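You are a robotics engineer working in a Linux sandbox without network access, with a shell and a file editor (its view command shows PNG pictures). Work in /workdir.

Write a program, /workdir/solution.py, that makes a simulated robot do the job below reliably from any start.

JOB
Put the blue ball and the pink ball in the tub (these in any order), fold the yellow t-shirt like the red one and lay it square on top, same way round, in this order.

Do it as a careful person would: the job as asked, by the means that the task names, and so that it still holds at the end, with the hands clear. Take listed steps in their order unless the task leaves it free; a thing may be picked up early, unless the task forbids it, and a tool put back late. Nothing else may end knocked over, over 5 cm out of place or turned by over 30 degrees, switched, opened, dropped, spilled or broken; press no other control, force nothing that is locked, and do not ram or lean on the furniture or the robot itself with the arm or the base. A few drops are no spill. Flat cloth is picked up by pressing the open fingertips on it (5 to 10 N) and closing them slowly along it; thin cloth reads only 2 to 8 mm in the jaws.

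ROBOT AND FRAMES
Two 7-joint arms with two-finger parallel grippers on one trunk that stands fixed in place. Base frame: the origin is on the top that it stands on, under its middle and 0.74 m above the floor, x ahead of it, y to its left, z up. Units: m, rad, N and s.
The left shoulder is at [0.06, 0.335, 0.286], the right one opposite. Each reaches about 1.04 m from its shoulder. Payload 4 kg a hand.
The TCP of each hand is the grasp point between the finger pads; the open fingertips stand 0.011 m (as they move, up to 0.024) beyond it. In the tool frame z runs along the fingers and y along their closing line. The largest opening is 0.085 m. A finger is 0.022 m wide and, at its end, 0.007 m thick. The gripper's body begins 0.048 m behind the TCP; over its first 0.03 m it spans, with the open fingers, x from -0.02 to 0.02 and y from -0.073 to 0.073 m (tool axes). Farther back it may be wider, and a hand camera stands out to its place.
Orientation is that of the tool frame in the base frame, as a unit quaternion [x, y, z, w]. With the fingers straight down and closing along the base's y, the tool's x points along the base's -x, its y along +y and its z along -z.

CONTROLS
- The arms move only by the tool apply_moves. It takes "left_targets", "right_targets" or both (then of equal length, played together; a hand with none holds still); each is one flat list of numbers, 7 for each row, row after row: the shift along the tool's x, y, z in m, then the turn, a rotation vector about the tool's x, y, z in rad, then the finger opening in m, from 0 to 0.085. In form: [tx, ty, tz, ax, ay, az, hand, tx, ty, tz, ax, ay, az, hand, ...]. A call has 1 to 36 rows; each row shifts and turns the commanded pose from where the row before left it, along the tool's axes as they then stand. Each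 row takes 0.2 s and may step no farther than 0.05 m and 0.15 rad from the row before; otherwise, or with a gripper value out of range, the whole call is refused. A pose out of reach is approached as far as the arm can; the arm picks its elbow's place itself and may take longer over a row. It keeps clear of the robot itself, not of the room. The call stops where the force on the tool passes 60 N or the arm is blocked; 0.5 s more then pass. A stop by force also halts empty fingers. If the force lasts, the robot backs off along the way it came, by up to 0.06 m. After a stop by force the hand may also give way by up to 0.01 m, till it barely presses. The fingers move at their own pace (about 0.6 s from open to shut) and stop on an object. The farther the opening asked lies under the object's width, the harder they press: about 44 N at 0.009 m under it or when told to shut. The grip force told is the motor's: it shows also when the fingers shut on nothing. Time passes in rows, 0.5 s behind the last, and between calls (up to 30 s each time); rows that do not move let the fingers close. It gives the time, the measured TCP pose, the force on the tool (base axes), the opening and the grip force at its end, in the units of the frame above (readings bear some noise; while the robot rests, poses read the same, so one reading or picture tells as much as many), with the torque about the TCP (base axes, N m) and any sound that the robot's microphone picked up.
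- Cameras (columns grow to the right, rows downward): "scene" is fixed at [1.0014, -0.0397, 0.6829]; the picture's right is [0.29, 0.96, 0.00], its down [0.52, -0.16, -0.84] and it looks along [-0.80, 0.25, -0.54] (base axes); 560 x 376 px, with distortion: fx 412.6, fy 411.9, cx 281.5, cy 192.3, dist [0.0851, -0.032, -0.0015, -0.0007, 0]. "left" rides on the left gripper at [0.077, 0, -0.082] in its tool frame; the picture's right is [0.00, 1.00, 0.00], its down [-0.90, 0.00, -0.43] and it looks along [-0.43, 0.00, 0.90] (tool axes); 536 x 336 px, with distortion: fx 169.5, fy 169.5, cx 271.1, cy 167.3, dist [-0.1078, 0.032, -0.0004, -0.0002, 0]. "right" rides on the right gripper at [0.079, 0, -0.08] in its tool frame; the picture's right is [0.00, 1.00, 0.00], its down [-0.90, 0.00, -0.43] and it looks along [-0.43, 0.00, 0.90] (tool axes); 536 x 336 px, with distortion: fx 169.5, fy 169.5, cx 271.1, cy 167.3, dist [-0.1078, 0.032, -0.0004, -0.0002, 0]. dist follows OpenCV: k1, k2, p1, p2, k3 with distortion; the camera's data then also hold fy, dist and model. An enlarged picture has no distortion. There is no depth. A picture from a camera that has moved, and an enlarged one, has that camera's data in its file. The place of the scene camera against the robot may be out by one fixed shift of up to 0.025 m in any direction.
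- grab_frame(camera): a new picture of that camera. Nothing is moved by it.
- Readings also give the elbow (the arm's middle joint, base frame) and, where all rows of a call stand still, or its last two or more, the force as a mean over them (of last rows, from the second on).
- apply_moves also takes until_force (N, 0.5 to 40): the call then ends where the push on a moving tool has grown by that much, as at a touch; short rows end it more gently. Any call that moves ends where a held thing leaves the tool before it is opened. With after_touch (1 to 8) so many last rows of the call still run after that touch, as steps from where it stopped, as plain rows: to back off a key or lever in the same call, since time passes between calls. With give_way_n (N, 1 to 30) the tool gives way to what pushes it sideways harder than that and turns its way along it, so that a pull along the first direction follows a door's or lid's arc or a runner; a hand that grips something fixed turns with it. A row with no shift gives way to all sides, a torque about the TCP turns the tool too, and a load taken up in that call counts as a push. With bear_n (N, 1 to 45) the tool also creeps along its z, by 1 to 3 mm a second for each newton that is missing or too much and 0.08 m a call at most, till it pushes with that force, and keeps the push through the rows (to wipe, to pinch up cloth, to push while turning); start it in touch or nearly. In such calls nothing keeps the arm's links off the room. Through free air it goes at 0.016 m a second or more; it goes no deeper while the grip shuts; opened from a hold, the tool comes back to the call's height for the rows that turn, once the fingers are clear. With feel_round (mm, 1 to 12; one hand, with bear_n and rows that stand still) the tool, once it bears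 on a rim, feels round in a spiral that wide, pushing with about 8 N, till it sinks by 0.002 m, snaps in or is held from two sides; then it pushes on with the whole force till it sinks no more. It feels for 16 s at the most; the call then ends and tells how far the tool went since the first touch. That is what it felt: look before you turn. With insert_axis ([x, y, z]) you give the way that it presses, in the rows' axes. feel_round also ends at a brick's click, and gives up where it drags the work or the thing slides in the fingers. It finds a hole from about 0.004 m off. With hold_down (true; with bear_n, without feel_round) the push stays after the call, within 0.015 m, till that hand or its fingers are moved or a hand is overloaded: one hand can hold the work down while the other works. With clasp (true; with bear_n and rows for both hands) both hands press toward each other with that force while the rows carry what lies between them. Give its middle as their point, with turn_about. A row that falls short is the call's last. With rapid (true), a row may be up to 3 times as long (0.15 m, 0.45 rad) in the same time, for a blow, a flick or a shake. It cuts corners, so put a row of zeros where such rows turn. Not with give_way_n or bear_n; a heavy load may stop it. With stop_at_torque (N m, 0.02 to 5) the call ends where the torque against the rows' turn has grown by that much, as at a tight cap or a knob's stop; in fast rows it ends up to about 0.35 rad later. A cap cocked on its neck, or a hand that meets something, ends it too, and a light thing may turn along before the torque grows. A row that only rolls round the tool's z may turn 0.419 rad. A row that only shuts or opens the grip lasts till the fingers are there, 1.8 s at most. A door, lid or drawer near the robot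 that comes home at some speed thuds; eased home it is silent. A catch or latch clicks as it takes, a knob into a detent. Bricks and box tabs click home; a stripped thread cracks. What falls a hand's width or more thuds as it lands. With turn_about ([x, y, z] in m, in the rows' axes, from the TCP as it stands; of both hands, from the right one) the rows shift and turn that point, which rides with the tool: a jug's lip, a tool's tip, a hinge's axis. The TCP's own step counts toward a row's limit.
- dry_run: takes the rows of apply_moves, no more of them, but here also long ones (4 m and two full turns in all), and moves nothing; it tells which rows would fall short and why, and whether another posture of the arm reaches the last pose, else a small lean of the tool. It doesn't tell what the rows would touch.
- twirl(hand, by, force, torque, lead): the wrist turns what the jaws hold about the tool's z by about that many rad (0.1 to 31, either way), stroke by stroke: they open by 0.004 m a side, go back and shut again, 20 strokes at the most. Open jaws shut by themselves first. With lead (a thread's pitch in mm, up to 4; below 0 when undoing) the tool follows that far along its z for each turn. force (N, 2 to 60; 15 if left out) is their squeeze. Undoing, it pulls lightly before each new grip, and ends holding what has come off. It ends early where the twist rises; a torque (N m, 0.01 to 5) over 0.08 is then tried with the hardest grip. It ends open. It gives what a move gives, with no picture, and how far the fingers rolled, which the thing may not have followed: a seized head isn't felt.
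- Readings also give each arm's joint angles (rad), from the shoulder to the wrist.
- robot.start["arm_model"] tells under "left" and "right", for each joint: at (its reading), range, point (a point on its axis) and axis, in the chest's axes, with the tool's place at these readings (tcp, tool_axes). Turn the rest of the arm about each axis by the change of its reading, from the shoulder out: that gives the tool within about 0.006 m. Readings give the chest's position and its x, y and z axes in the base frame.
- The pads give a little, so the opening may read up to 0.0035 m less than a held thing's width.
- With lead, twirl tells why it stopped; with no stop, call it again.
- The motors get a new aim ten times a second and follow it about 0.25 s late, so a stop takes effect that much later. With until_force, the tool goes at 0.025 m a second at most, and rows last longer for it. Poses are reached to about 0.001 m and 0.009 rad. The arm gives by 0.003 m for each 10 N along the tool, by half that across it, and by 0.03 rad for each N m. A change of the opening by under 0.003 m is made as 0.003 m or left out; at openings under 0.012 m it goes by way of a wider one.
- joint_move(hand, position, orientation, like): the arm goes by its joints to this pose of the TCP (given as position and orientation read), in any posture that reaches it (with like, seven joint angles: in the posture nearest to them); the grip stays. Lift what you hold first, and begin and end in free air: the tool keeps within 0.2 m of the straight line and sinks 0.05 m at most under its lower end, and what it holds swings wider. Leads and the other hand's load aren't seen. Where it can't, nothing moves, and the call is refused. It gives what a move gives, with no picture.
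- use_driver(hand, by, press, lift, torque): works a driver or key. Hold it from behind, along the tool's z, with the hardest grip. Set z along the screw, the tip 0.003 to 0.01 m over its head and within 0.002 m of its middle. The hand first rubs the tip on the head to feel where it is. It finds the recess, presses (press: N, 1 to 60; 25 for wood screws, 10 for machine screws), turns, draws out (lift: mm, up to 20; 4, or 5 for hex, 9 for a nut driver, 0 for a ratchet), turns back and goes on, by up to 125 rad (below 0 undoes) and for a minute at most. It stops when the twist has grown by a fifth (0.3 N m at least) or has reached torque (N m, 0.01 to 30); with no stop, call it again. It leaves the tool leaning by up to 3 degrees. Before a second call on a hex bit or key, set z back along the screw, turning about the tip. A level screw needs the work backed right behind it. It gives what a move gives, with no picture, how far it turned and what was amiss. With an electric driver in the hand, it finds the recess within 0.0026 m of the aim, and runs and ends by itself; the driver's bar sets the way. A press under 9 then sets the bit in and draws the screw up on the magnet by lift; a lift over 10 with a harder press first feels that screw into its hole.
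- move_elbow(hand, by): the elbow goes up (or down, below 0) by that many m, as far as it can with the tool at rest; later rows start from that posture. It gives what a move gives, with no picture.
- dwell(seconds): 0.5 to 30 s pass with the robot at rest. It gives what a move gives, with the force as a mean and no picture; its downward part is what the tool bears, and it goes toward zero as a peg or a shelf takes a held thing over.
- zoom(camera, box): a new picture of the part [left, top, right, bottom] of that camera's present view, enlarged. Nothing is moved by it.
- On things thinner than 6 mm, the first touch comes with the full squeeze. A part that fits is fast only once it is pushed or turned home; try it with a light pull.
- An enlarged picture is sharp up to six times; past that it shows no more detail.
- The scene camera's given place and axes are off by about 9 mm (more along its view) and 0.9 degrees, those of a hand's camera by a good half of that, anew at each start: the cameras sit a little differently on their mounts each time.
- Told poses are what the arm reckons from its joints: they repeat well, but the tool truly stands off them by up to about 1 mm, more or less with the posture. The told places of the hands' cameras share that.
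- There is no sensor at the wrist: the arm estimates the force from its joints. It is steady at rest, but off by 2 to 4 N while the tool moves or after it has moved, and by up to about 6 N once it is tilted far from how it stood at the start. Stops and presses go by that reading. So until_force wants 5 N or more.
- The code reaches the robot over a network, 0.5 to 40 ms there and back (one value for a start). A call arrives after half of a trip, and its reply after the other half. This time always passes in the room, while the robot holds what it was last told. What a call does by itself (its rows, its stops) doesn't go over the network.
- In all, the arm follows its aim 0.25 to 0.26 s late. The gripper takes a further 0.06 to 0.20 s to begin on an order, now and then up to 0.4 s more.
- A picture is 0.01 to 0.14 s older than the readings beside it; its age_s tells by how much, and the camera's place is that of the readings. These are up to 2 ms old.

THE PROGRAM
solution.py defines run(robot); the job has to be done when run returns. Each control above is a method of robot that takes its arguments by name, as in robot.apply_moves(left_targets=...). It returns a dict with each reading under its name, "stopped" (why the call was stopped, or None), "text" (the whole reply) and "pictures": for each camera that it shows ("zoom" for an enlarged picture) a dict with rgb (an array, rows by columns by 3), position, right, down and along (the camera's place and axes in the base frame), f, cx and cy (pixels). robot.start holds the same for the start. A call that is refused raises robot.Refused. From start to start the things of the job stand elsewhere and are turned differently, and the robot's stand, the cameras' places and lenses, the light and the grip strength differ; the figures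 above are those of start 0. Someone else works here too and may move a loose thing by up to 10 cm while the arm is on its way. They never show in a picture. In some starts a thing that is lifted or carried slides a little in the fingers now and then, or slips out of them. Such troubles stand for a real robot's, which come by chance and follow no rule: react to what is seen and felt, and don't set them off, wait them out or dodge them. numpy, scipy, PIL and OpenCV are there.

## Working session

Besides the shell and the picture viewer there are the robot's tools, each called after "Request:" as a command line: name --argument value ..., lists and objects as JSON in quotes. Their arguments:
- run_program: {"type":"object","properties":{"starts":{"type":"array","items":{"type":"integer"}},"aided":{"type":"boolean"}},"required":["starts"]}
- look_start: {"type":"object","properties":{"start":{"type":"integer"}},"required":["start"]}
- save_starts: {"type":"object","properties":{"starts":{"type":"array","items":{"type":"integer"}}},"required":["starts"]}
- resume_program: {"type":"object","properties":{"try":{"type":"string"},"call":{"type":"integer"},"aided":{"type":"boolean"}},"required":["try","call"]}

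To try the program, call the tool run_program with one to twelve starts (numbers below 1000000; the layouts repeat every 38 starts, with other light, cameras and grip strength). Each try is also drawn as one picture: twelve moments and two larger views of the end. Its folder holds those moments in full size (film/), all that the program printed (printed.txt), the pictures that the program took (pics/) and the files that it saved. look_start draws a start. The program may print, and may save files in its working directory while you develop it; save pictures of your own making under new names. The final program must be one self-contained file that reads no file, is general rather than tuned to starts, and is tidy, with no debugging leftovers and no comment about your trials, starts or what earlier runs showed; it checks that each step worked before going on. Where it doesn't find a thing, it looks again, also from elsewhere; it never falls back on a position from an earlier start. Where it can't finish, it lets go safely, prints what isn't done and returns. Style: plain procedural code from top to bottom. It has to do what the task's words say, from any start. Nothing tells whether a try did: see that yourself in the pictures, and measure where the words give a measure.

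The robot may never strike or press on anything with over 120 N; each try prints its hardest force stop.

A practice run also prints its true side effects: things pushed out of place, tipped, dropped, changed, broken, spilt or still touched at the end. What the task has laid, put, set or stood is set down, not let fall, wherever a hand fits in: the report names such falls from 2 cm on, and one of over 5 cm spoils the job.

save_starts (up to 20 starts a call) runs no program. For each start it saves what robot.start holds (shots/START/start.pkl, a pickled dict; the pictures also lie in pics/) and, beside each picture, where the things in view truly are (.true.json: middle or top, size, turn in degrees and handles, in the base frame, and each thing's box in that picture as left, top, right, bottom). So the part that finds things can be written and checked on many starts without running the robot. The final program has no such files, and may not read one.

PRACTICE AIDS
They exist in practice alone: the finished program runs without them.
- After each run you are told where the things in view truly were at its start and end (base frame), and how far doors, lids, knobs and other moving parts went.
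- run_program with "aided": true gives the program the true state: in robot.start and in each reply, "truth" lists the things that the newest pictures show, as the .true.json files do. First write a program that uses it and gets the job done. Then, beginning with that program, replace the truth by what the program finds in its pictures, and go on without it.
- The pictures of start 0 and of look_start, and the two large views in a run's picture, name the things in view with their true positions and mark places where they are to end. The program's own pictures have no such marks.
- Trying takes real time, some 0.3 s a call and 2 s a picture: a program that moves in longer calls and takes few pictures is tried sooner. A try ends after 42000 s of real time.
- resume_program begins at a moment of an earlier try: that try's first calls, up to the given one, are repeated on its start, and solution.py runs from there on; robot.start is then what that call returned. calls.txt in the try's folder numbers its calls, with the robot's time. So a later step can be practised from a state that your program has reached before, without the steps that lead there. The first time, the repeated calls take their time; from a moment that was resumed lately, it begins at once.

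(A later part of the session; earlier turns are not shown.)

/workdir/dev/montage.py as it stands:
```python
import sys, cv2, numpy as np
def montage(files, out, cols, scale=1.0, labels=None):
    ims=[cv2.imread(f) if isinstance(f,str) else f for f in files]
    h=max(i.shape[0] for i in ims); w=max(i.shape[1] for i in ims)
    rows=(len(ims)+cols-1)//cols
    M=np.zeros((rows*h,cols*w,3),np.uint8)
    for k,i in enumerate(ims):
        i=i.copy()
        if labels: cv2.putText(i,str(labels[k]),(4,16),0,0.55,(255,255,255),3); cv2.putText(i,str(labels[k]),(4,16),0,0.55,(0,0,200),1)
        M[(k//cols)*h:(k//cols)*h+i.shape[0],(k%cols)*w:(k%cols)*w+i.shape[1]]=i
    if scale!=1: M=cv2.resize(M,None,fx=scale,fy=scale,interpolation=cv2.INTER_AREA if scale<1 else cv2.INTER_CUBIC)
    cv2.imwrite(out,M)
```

View /workdir/view/m0.png

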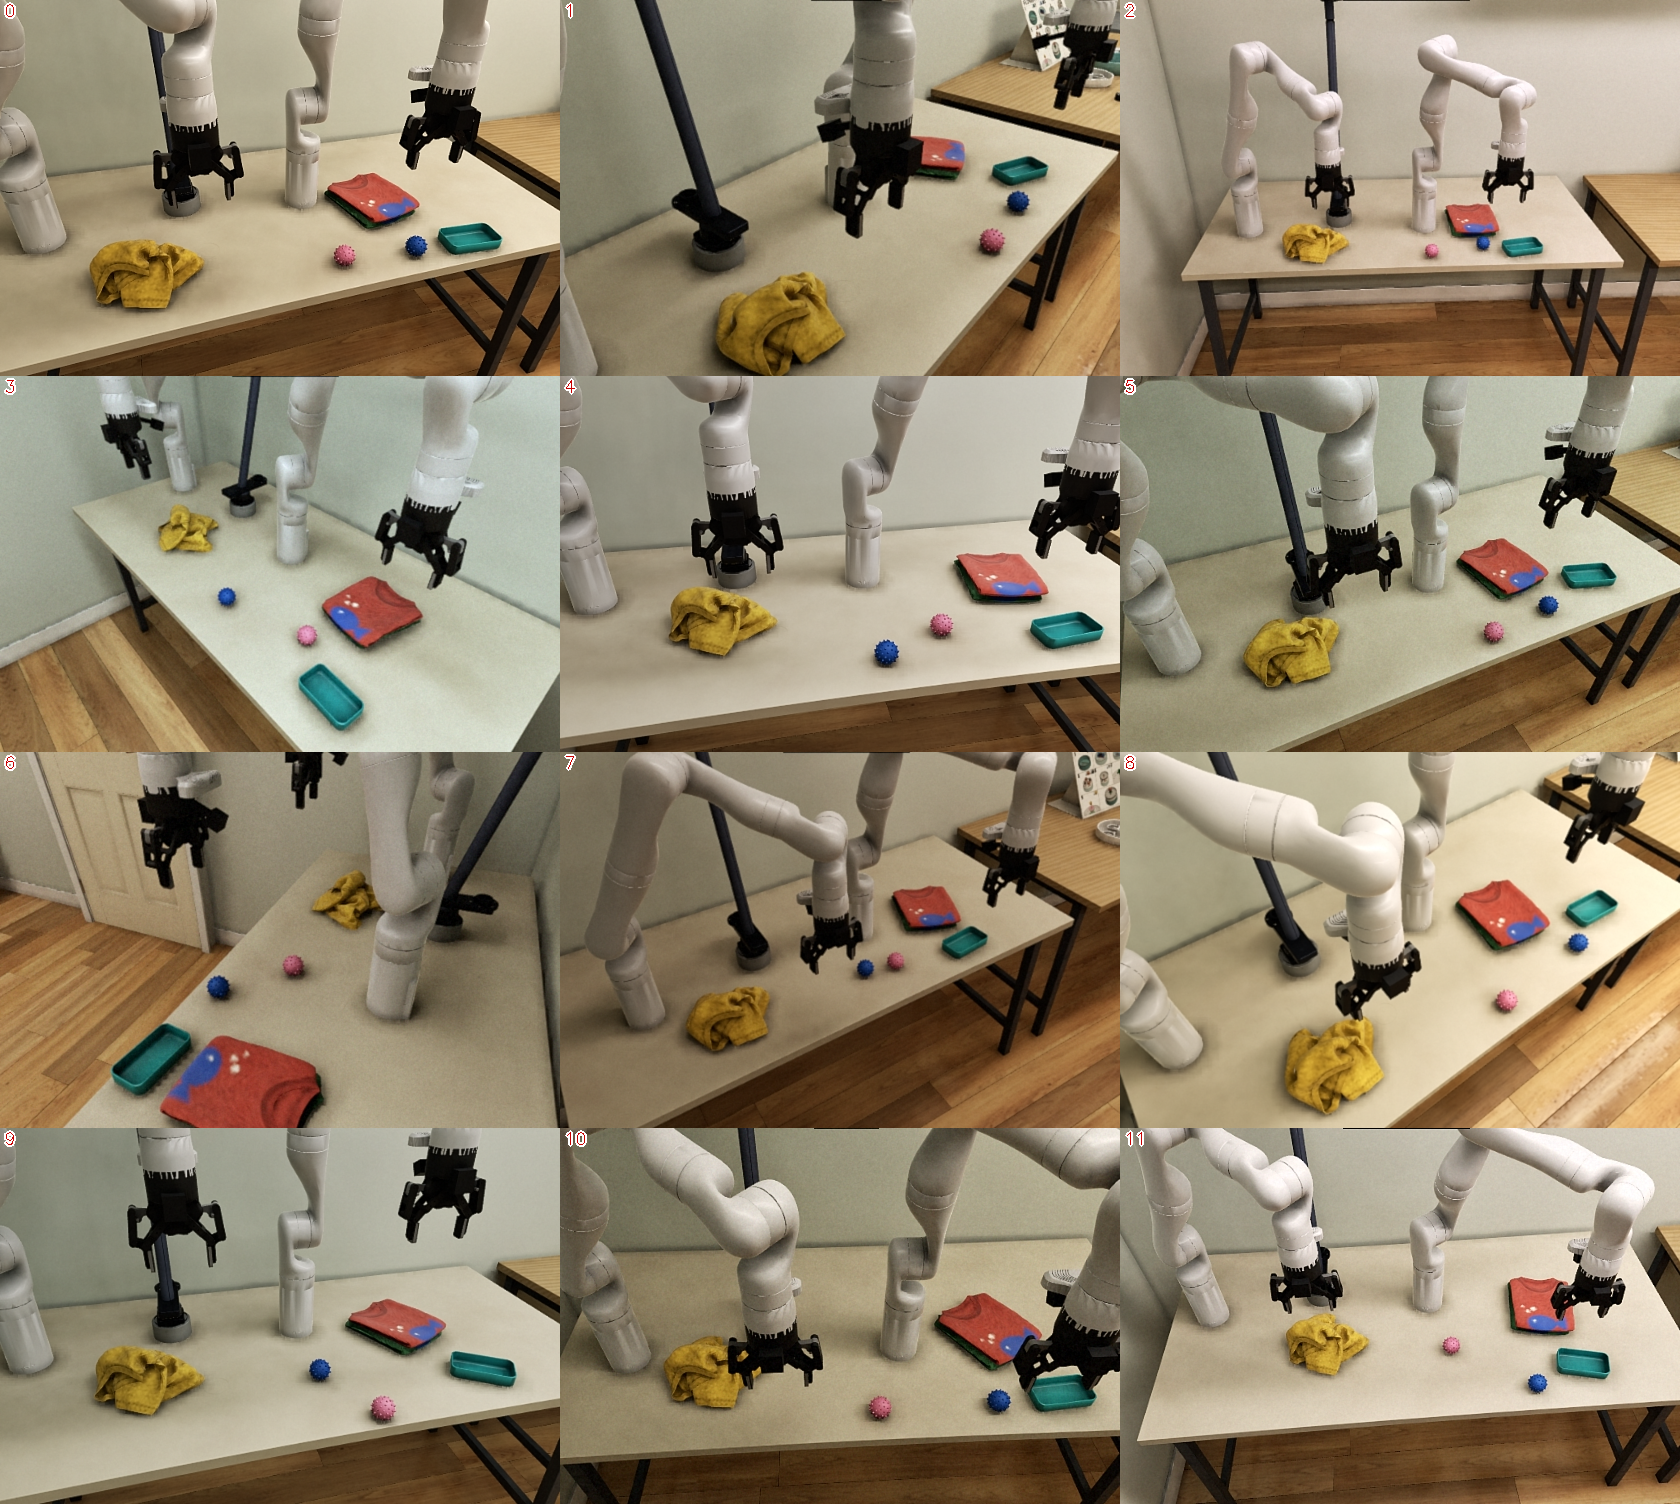

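View /workdir/view/m1.png

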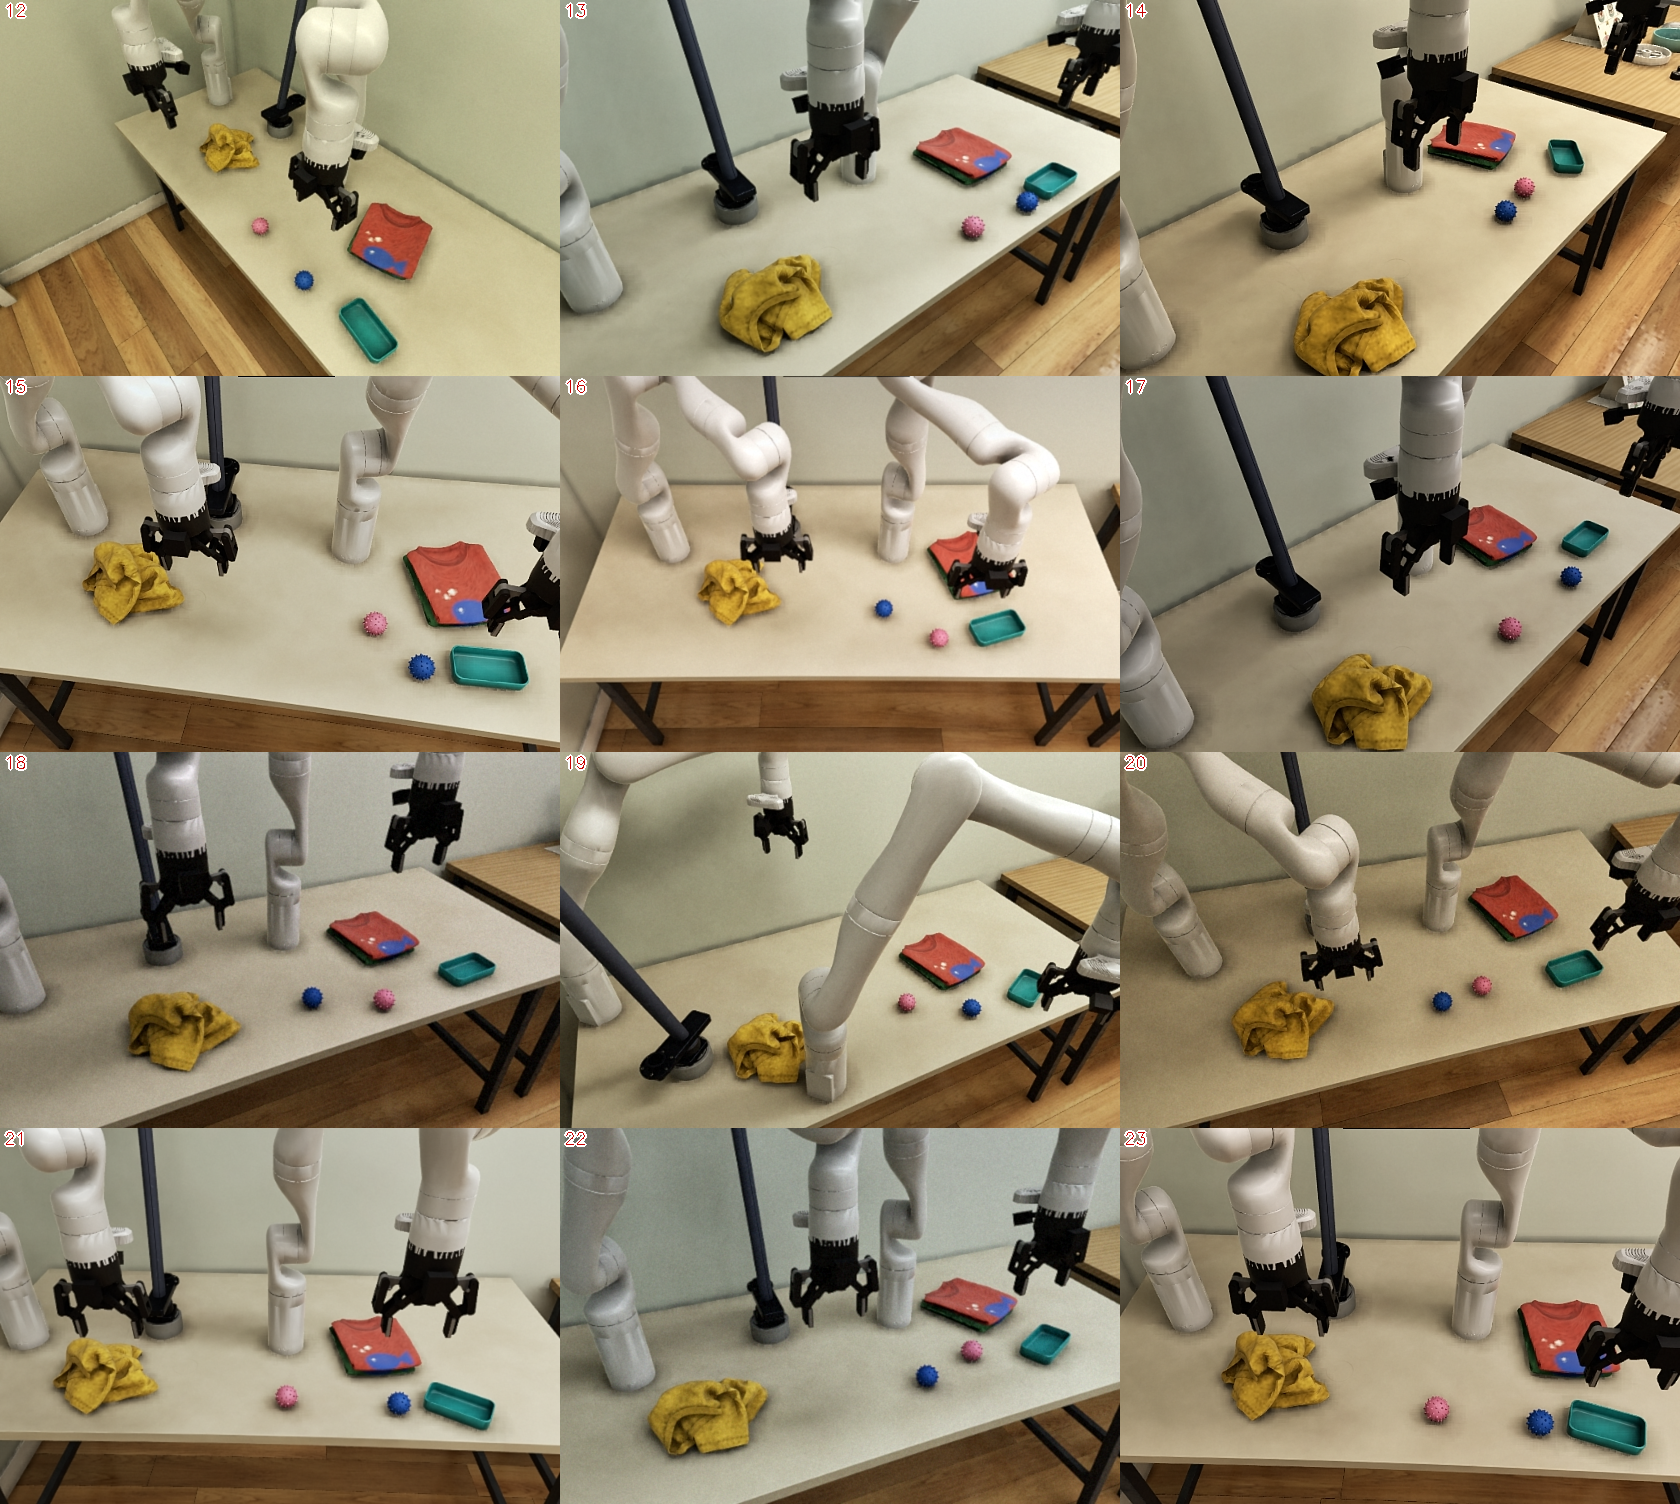

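View /workdir/view/m2.png

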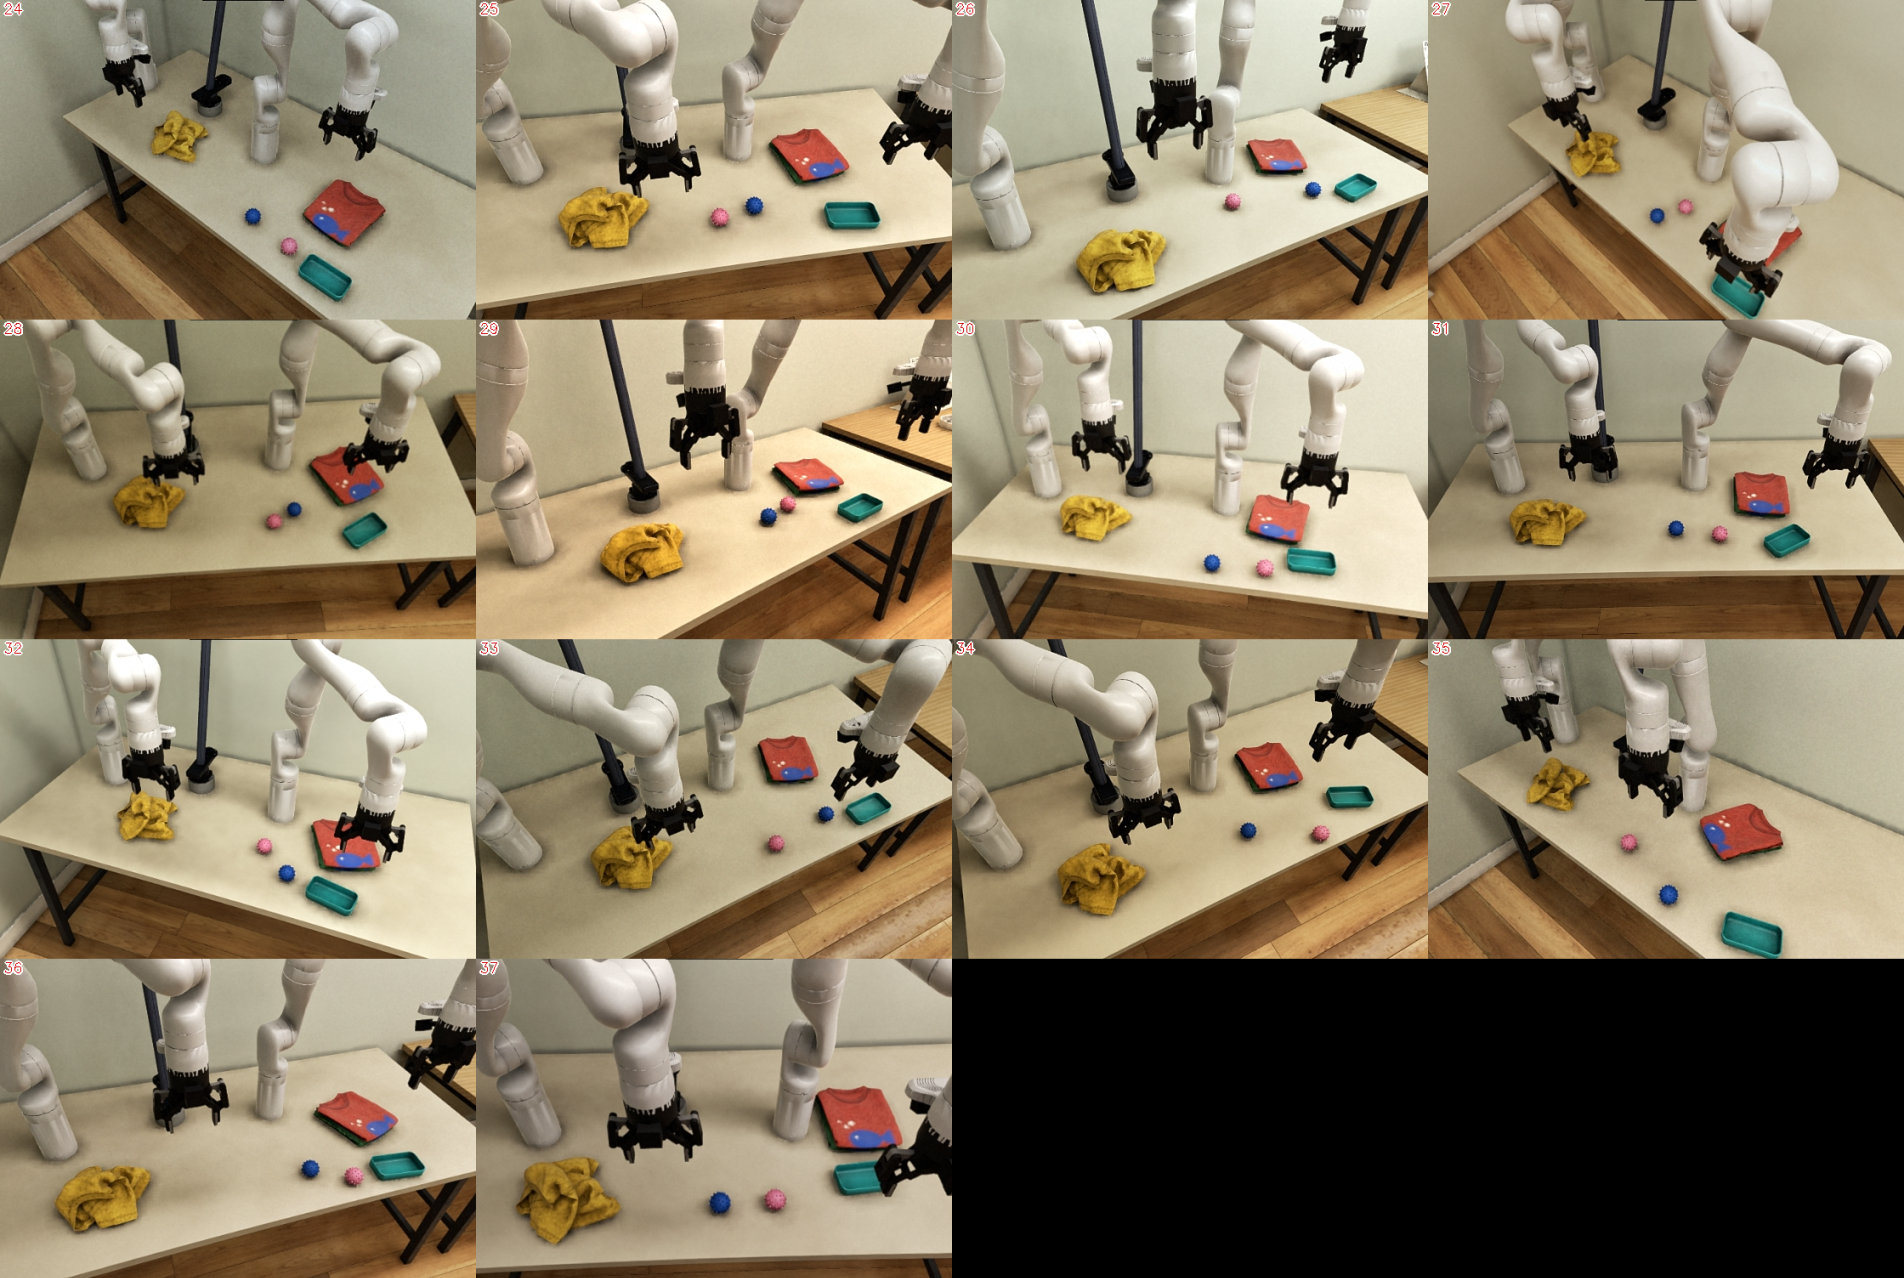

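```bash
cd /workdir; python3 -c "
import json,numpy as np
ref=None
for i in range(38):
    for c in ['scene','left','right']:
        T=[t for t in json.load(open(f'shots/{i}/pics/000_{c}.true.json'))['things'] if t['name']=='yellow t-shirt']
        if T: break
    t=T[0]
    P=np.array(t['own_corners']+[t['neck']])-np.array(t['centre'])
    if ref is None: ref=P
    a=P[:,0]+1j*P[:,1]; b=ref[:,0]+1j*ref[:,1]
    r=(a*b.conj()).sum(); r/=abs(r)
    print(i, round(np.degrees(np.angle(r)),1), np.round(np.abs(a-r*b),3), t['top_z'], np.round(P[:,2]+t['centre'][2],3))
"
```

```text
0 -0.0 [0. 0. 0. 0. 0.] 0.097 [0.002 0.001 0.001 0.002 0.036]
1 12.0 [0.    0.001 0.001 0.    0.   ] 0.097 [0.002 0.001 0.001 0.002 0.036]
2 5.6 [0.001 0.001 0.    0.    0.   ] 0.097 [0.002 0.001 0.001 0.002 0.036]
3 -1.6 [0.001 0.001 0.001 0.001 0.001] 0.097 [0.002 0.001 0.001 0.002 0.036]
4 -9.8 [0.001 0.001 0.001 0.    0.001] 0.097 [0.002 0.001 0.001 0.002 0.036]
5 15.0 [0.001 0.001 0.001 0.001 0.   ] 0.097 [0.002 0.001 0.001 0.002 0.036]
6 16.9 [0.    0.001 0.    0.    0.   ] 0.097 [0.002 0.001 0.001 0.002 0.036]
7 15.8 [0.001 0.001 0.    0.001 0.   ] 0.097 [0.002 0.001 0.001 0.002 0.036]
8 20.6 [0.    0.001 0.001 0.    0.001] 0.097 [0.002 0.001 0.001 0.002 0.036]
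9 -11.2 [0.001 0.001 0.001 0.001 0.001] 0.097 [0.002 0.001 0.001 0.002 0.036]
10 10.0 [0.001 0.001 0.001 0.001 0.001] 0.097 [0.002 0.001 0.001 0.002 0.036]
11 -2.2 [0.001 0.001 0.001 0.001 0.001] 0.097 [0.002 0.001 0.001 0.002 0.036]
12 12.1 [0.    0.001 0.    0.001 0.001] 0.097 [0.002 0.001 0.001 0.002 0.036]
13 18.5 [0.001 0.    0.001 0.    0.   ] 0.097 [0.002 0.001 0.001 0.002 0.036]
14 6.2 [0.001 0.    0.001 0.001 0.001] 0.097 [0.002 0.001 0.001 0.002 0.036]
15 -19.2 [0.001 0.001 0.001 0.    0.   ] 0.097 [0.002 0.001 0.001 0.002 0.036]
16 -22.4 [0.001 0.    0.001 0.    0.001] 0.097 [0.002 0.001 0.001 0.002 0.036]
17 -26.7 [0.001 0.001 0.001 0.001 0.001] 0.097 [0.002 0.001 0.001 0.002 0.036]
18 -20.8 [0.    0.    0.001 0.    0.   ] 0.097 [0.002 0.001 0.001 0.002 0.036]
19 -143.4 [0.001 0.001 0.    0.    0.001] 0.097 [0.002 0.001 0.001 0.002 0.036]
20 4.7 [0.001 0.001 0.001 0.    0.   ] 0.097 [0.002 0.001 0.001 0.002 0.036]
21 -18.3 [0.001 0.001 0.001 0.001 0.001] 0.097 [0.002 0.001 0.001 0.002 0.036]
22 12.0 [0.    0.001 0.001 0.    0.   ] 0.097 [0.002 0.001 0.001 0.002 0.036]
23 -27.6 [0.    0.001 0.001 0.    0.001] 0.097 [0.002 0.001 0.001 0.002 0.036]
24 -23.6 [0. 0. 0. 0. 0.] 0.097 [0.002 0.001 0.001 0.002 0.036]
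25 14.5 [0.001 0.    0.    0.    0.001] 0.097 [0.002 0.001 0.001 0.002 0.036]
26 6.4 [0.001 0.    0.001 0.001 0.001] 0.097 [0.002 0.001 0.001 0.002 0.036]
27 2.1 [0.001 0.    0.    0.001 0.   ] 0.097 [0.002 0.001 0.001 0.002 0.036]
28 13.8 [0.    0.001 0.001 0.    0.001] 0.097 [0.002 0.001 0.001 0.002 0.036]
29 13.3 [0.001 0.    0.001 0.    0.001] 0.097 [0.002 0.001 0.001 0.002 0.036]
30 12.6 [0.001 0.001 0.001 0.001 0.001] 0.097 [0.002 0.001 0.001 0.002 0.036]
31 14.5 [0.001 0.    0.    0.    0.001] 0.097 [0.002 0.001 0.001 0.002 0.036]
32 -27.0 [0.001 0.001 0.001 0.001 0.   ] 0.097 [0.002 0.001 0.001 0.002 0.036]
33 -8.8 [0.001 0.001 0.    0.    0.   ] 0.097 [0.002 0.001 0.001 0.002 0.036]
34 -20.2 [0.    0.001 0.    0.    0.001] 0.097 [0.002 0.001 0.001 0.002 0.036]
35 -25.1 [0.001 0.001 0.    0.    0.   ] 0.097 [0.002 0.001 0.001 0.002 0.036]
36 20.6 [0.    0.001 0.001 0.    0.001] 0.097 [0.002 0.001 0.001 0.002 0.036]
37 -19.1 [0.001 0.001 0.001 0.    0.   ] 0.097 [0.002 0.001 0.001 0.002 0.036]
```

```bash
cd /workdir; cat > dev/lib.py <<'E'
import numpy as np, cv2, time, pickle
from scipy.spatial.transform import Rotation as Rot

S = {}
HANDS = ('left', 'right')
DOWN = np.diag([-1.0, 1.0, -1.0])

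def tool(yaw=0.0, pitch=0.0, roll=0.0):
    """fingers down; yaw about base z, pitch>0 leans the fingers toward the camera's side"""
    return Rot.from_euler('z', yaw, degrees=True).as_matrix() @ DOWN @ Rot.from_euler('y', pitch, degrees=True).as_matrix() @ Rot.from_euler('x', roll, degrees=True).as_matrix()

def note(r):
    S['r'] = r
    for h in HANDS:
        if h + '_position' in r:
            S[h] = (np.array(r[h + '_position'], float), Rot.from_quat(r[h + '_orientation']).as_matrix())
    return r

def begin(robot):
    S['robot'] = robot
    note(robot.start)
    S['grip'] = {h: (0.085 if robot.start[h + '_grip_width'] > 0.08 else (0.0 if robot.start[h + '_grip_width'] < 0.015 else robot.start[h + '_grip_width'])) for h in HANDS}

def rows_for(h, way, counts):
    p, R = S[h]; g = S['grip'][h]; out = []
    for (p1, R1, g1), n in zip(way, counts):
        p0, R0, g0 = p, R, g
        p1 = p0 if p1 is None else np.array(p1, float)
        R1 = R0 if R1 is None else R1
        g1 = g0 if g1 is None else g1
        rv = Rot.from_matrix(R0.T @ R1).as_rotvec()
        for k in range(1, n + 1):
            pn = p0 + (p1 - p0) * k / n
            Rn = R0 @ Rot.from_rotvec(rv * k / n).as_matrix()
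            g = g0 + (g1 - g0) * k / n
            out.append([*(R.T @ (pn - p)), *(rv / n), float(np.clip(g, 0, 0.085))])
            p, R = pn, Rn
    return out

def go(left=None, right=None, step=0.045, turn=0.14, least=1, **kw):
    ways = {h: (w if isinstance(w, list) else [w]) for h, w in (('left', left), ('right', right)) if w is not None}
    m = len(next(iter(ways.values())))
    steps = step if isinstance(step, list) else [step] * m
    counts = list(least) if isinstance(least, list) else [least] * m
    for h, way in ways.items():
        p, R = S[h]
        for i, (p1, R1, _) in enumerate(way):
            p1 = p if p1 is None else np.array(p1, float); R1 = R if R1 is None else R1
            counts[i] = max(counts[i], int(np.ceil(np.linalg.norm(p1 - p) / steps[i] - 1e-6)), int(np.ceil(Rot.from_matrix(R.T @ R1).magnitude() / turn - 1e-6)))
            p, R = p1, R1
    rows = {h: rows_for(h, way, counts) for h, way in ways.items()}
    for a in range(0, sum(counts), 36):
        t0 = time.time()
        r = note(S['robot'].apply_moves(**{h + '_targets': [float(v) for row in rows[h][a:a + 36] for v in row] for h in rows}, **kw))
        for h in rows: S['grip'][h] = rows[h][a:a + 36][-1][6]
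        print(f"[t={r['time']:.1f} real {time.time()-t0:.1f}s]", *(f"{h} {r[h+'_position']} w={r[h+'_grip_width']} F={r[h+'_wrist_force']}" for h in rows), r['stopped'] or '')
        if r['stopped']: break
    return r

def snap(cam, name=None, box=None):
    t0 = time.time()
    if box is None: pic = S['robot'].grab_frame(camera=cam)['pictures'][cam]
    else: pic = S['robot'].zoom(camera=cam, box=[int(v) for v in box])['pictures']['zoom']
    if name:
        pickle.dump(pic, open(name + '.pkl', 'wb'))
    print('snap', cam, name, round(time.time() - t0, 1))
    return pic

def project(pic, P):
    d = np.asarray(P, float) - np.array(pic['position'])
    z = d @ np.array(pic['along'])
    zz = np.maximum(z, 1e-3)
    x = d @ np.array(pic['right']) / zz; y = d @ np.array(pic['down']) / zz
    k = pic.get('dist')
    if k is not None:
        r2 = np.minimum(x * x + y * y, 25); s = 1 + k[0] * r2 + k[1] * r2 * r2
        x, y = x * s + 2 * k[2] * x * y + k[3] * (r2 + 2 * x * x), y * s + k[2] * (r2 + 2 * y * y) + 2 * k[3] * x * y
    return np.stack([np.where(z > 1e-3, pic['f'] * x + pic['cx'], -1e4), pic.get('fy', pic['f']) * y + pic['cy']], -1)

def rays(pic, uv):
    uv = np.asarray(uv, float).reshape(-1, 2)
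    x0 = (uv[:, 0] - pic['cx']) / pic['f']; y0 = (uv[:, 1] - pic['cy']) / pic.get('fy', pic['f'])
    x, y = x0.copy(), y0.copy()
    k = pic.get('dist')
    if k is not None:
        for _ in range(30):
            r2 = x * x + y * y; s = 1 + k[0] * r2 + k[1] * r2 * r2
            x, y = 0.5 * x + 0.5 * (x0 - 2 * k[2] * x * y - k[3] * (r2 + 2 * x * x)) / s, 0.5 * y + 0.5 * (y0 - k[2] * (r2 + 2 * y * y) - 2 * k[3] * x * y) / s
    d = x[:, None] * np.array(pic['right']) + y[:, None] * np.array(pic['down']) + np.array(pic['along'])
    return d / np.linalg.norm(d, axis=1, keepdims=True)

def on_plane(pic, uv, z):
    d = rays(pic, uv); c = np.array(pic['position'])
    return c + d * ((z - c[2]) / d[:, 2])[:, None]

def zoom_on(cam, pic, pts, name=None):
    uv = project(pic, pts); H, W = pic['rgb'].shape[:2]
    lo = np.maximum(uv.min(0), 0); hi = np.minimum(uv.max(0), [W, H])
    return snap(cam, name, [lo[0], lo[1], hi[0], hi[1]])

def truth(name, r=None):
    return [t for t in (r or S['robot'].start)['truth'] if t['name'] == name and 'centre' in t][0]

def cam_pose(cam_pos, yaw, pitch=25.5):
    R = tool(yaw, pitch)
    return (np.array(cam_pos) - R @ np.array([0.078, 0, -0.081]), R, None)
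E
cat > dev/mk.sh <<'E'
#!/bin/bash
cat /workdir/dev/lib.py - > /workdir/solution.py
E
chmod +x dev/mk.sh; dev/mk.sh <<'E'

def run(robot):
    import os
    print(os.getcwd(), os.listdir('.'))
    begin(robot)
    print(robot.start['truth'])
    c = np.array(truth('yellow t-shirt')['centre'])
    r = go(right=cam_pose([c[0], c[1], 0.35], 0), left=cam_pose([0.2, 0.6, 0.45], 0))
    print(r['text']); print(r.keys(), r['pictures'].keys())
    p = snap('right', 'a')
    z = zoom_on('right', p, [c + [.15, .15, 0], c - [.15, .15, 0]], 'az')
    print({k: v for k, v in z.items() if k != 'rgb'}, z['rgb'].shape)
    p = snap('left', 'b')
    c2 = np.array(truth('folded red t-shirt')['centre'])
    zoom_on('left', p, [c2 + [.17, .17, 0], c2 - [.17, .17, 0]], 'bz')
    p = snap('scene', 's')
    zoom_on('scene', p, [c + [.15, .15, 0], c - [.15, .15, -.05]], 'sz')
    zoom_on('scene', p, [c2 + [.15, .15, 0], c2 - [.15, .15, -.05]], 'sz2')
    r = go(right=cam_pose([0.3, 0, 0.65], 0))
    p = snap('right', 'c')
E
```

```text
(no output)
```

Request:
run_program --starts '[0]' --aided true

```text
start 0: the program ran to its end; ended at 6 s after 10 calls; force stops 0; side effects: none; picture: runs/003_start0/film.png
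truly, at the start (base frame, m): blue ball middle [0.358, 0.517, 0.024], turned 163.0 degrees; tub top [0.361, 0.664, 0.004], turned 86.0 degrees; pink ball middle [0.341, 0.338, 0.024], turned 61.0 degrees; yellow t-shirt middle [0.253, -0.112, 0.029], its own corners (two of the hem, then the upper outer ends) [[0.327, -0.099, 0.002], [0.299, -0.085, 0.001], [0.194, -0.132, 0.001], [0.349, -0.065, 0.002]], the middle of its top edge [0.314, -0.146, 0.036], 23% lying open; tub middle [0.361, 0.664, 0.015], turned 86.0 degrees; folded red t-shirt middle [0.133, 0.515, 0.031], turned 104.0 degrees; folded green t-shirt middle [0.123, 0.502, 0.01], turned 101.0 degrees
truly, at the end (base frame, m): blue ball middle [0.358, 0.517, 0.024], turned 163.0 degrees; tub top [0.361, 0.664, 0.004], turned 86.0 degrees; pink ball middle [0.341, 0.338, 0.024], turned 61.0 degrees; yellow t-shirt middle [0.253, -0.112, 0.029], its own corners (two of the hem, then the upper outer ends) [[0.327, -0.099, 0.002], [0.299, -0.085, 0.001], [0.194, -0.132, 0.001], [0.349, -0.065, 0.002]], the middle of its top edge [0.314, -0.146, 0.036], 23% lying open; folded red t-shirt middle [0.133, 0.515, 0.031], turned 104.0 degrees; folded green t-shirt middle [0.123, 0.502, 0.01], turned 101.0 degrees; tub middle [0.361, 0.664, 0.015], turned 86.0 degrees
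002]], 'lies_open': 0.23, 'neck': [0.314, -0.146, 0.036]}, {'name': 'tub', 'centre': [0.361, 0.664, 0.015], 'size': [0.135, 0.074, 0.03], 'yaw': 86.0, 'tilt': 0, 'foot_top_z': [0.0, 0.03]}, {'name': 'folded red t-shirt', 'centre': [0.133, 0.515, 0.031], 'size': [0.189, 0.229, 0.021], 'yaw': 104.0, 'tilt': 0, 'foot_top_z': [0.021, 0.042]}, {'name': 'folded green t-shirt', 'centre': [0.123, 0.502, 0.01], 'size': [0.189, 0.229, 0.021], 'yaw': 101.0, 'tilt': 0, 'foot_top_z': [-0.002, 0.022]}]
[t=2.3 real 1.3s] left [0.2364, 0.5997, 0.3433] w=0.0852 F=[0.6, -0.9, -1.4] right [0.2882, -0.1121, 0.2434] w=0.0852 F=[1.2, 1.1, 0.2] 
time: 2.3
left_position: [0.2364, 0.5997, 0.3433]
left_orientation: [0.001, 0.976, 0.001, -0.22]
left_wrist_force: [0.6, -0.9, -1.4]
left_wrist_torque: [0.08, 0.14, 0.01]
left_grip_width: 0.0852
left_grip_force: 0.0
left_joint angles: [-0.199, 0.278, 0.693, 1.567, 0.168, 1.639, -2.253]
left_elbow: [0.1761, 0.3601, 0.6891]
right_position: [0.2882, -0.1121, 0.2434]
right_orientation: [-0.001, 0.975, 0.001, -0.221]
right_wrist_force: [1.2, 1.1, 0.2]
right_wrist_torque: [-0.21, -0.06, 0.19]
right_grip_width: 0.0852
right_grip_force: 0.0
right_joint angles: [0.496, 0.365, -0.058, 1.728, -0.211, 1.436, 2.658]
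right_elbow: [0.1949, -0.263, 0.6789]
left joints allow a turn about the tool's z of: [5.585, -0.873]
right joints allow a turn about the tool's z of: [6.283, -0.524]
chest position: [0.0, -0.0001, 0.286]
chest axes: [[1.0, 0.0, 0.0], [0.0, 1.0, 0.0], [0.0, 0.0, 1.0]]
dict_keys(['stopped', 'text', 'time', 'left_position', 'left_orientation', 'left_wrist_force', 'left_wrist_torque', 'left_grip_width', 'left_grip_force', 'left_joint angles', 'left_elbow', 'right_position', 'right_orientation', 'right_wrist_force', 'right_wrist_torque', 'right_grip_width', 'right_grip_force', 'right_joint angles', 'right_elbow', "left joints allow a turn about the tool's z of", "right joints allow a turn about the tool's z of", 'chest position', 'chest axes', 'truth', 'pictures']) dict_keys([])
snap right a 0.4
snap right az 0.3
{'position': array([ 0.2514, -0.1114,  0.3502]), 'right': array([-2.0e-04,  1.0e+00,  1.6e-03]), 'down': array([ 1.e+00,  2.e-04, -1.e-04]), 'along': array([-1.0e-04,  1.6e-03, -1.0e+00]), 'f': 357.3, 'cx': 270.4, 'cy': 165.2, 'age_s': 0.04} (332, 536, 3)
snap left b 0.3
snap left bz 0.3
snap scene s 0.3
snap scene sz 0.3
snap scene sz2 0.3
[t=5.8 real 2.1s] right [0.3198, -0.037, 0.442] w=0.0852 F=[1.3, 0.7, -0.4] 
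snap right c 0.4
```

```bash
cd /workdir; ls -R runs/003_start0; head -c 600 runs/003_start0/printed.txt; cat runs/003_start0/calls.txt; python3 -c "
import sys,glob; sys.path.insert(0,'dev')
from montage import *
fs=sorted(glob.glob('runs/003_start0/pics/*.png')); print(fs)
montage(fs,'view/a.png',3,1.15,[f.split('/')[-1] for f in fs])"
```

```text
runs/003_start0:
a.pkl
az.pkl
b.pkl
bz.pkl
c.pkl
calls.txt
film
film.png
pics
printed.txt
s.pkl
solution.py
sz.pkl
sz2.pkl

runs/003_start0/film:
00_0s.png
01_0s.png
02_0s.png
03_2s.png
04_2s.png
05_2s.png
06_2s.png
07_2s.png
08_2s.png
09_6s.png
10_6s.png
11_6s.png

runs/003_start0/pics:
000_left.json
000_left.png
000_right.json
000_right.png
000_scene.json
000_scene.png
002_right.json
002_right.png
003_zoom.json
003_zoom.png
004_left.json
004_left.png
005_zoom.json
005_zoom.png
006_scene.json
006_scene.png
007_zoom.json
007_zoom.png
008_zoom.json
008_zoom.png
010_right.json
010_right.png
/workdir/runs/003_start0 ['.link', 'solution.py', 'printed.txt', 'pics']
[{'name': 'blue ball', 'centre': [0.358, 0.517, 0.024], 'size': [0.051, 0.051, 0.048], 'yaw': 163.0, 'tilt': 0, 'foot_top_z': [0.0, 0.048]}, {'name': 'tub', 'top': [0.361, 0.664, 0.004], 'size': [0.129, 0.068], 'yaw': 86.0}, {'name': 'pink ball', 'centre': [0.341, 0.338, 0.024], 'size': [0.051, 0.051, 0.048], 'yaw': 61.0, 'tilt': 0, 'foot_top_z': [0.0, 0.048]}, {'name': 'yellow t-shirt', 'centre': [0.253, -0.112, 0.029], 'corners': [[0.364, -0.07, 0.004], [0.238, 0.024, 0.002], [0.138, -0.104, 0.01], [0.242, -0.212, 0.0311 2.3 s apply_moves
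2 2.3 s grab_frame
3 2.3 s zoom
4 2.3 s grab_frame
5 2.3 s zoom
6 2.3 s grab_frame
7 2.3 s zoom
8 2.4 s zoom
9 5.8 s apply_moves
10 5.8 s grab_frame
['runs/003_start0/pics/000_left.png', 'runs/003_start0/pics/000_right.png', 'runs/003_start0/pics/000_scene.png', 'runs/003_start0/pics/002_right.png', 'runs/003_start0/pics/003_zoom.png', 'runs/003_start0/pics/004_left.png', 'runs/003_start0/pics/005_zoom.png', 'runs/003_start0/pics/006_scene.png', 'runs/003_start0/pics/007_zoom.png', 'runs/003_start0/pics/008_zoom.png', 'runs/003_start0/pics/010_right.png']
```

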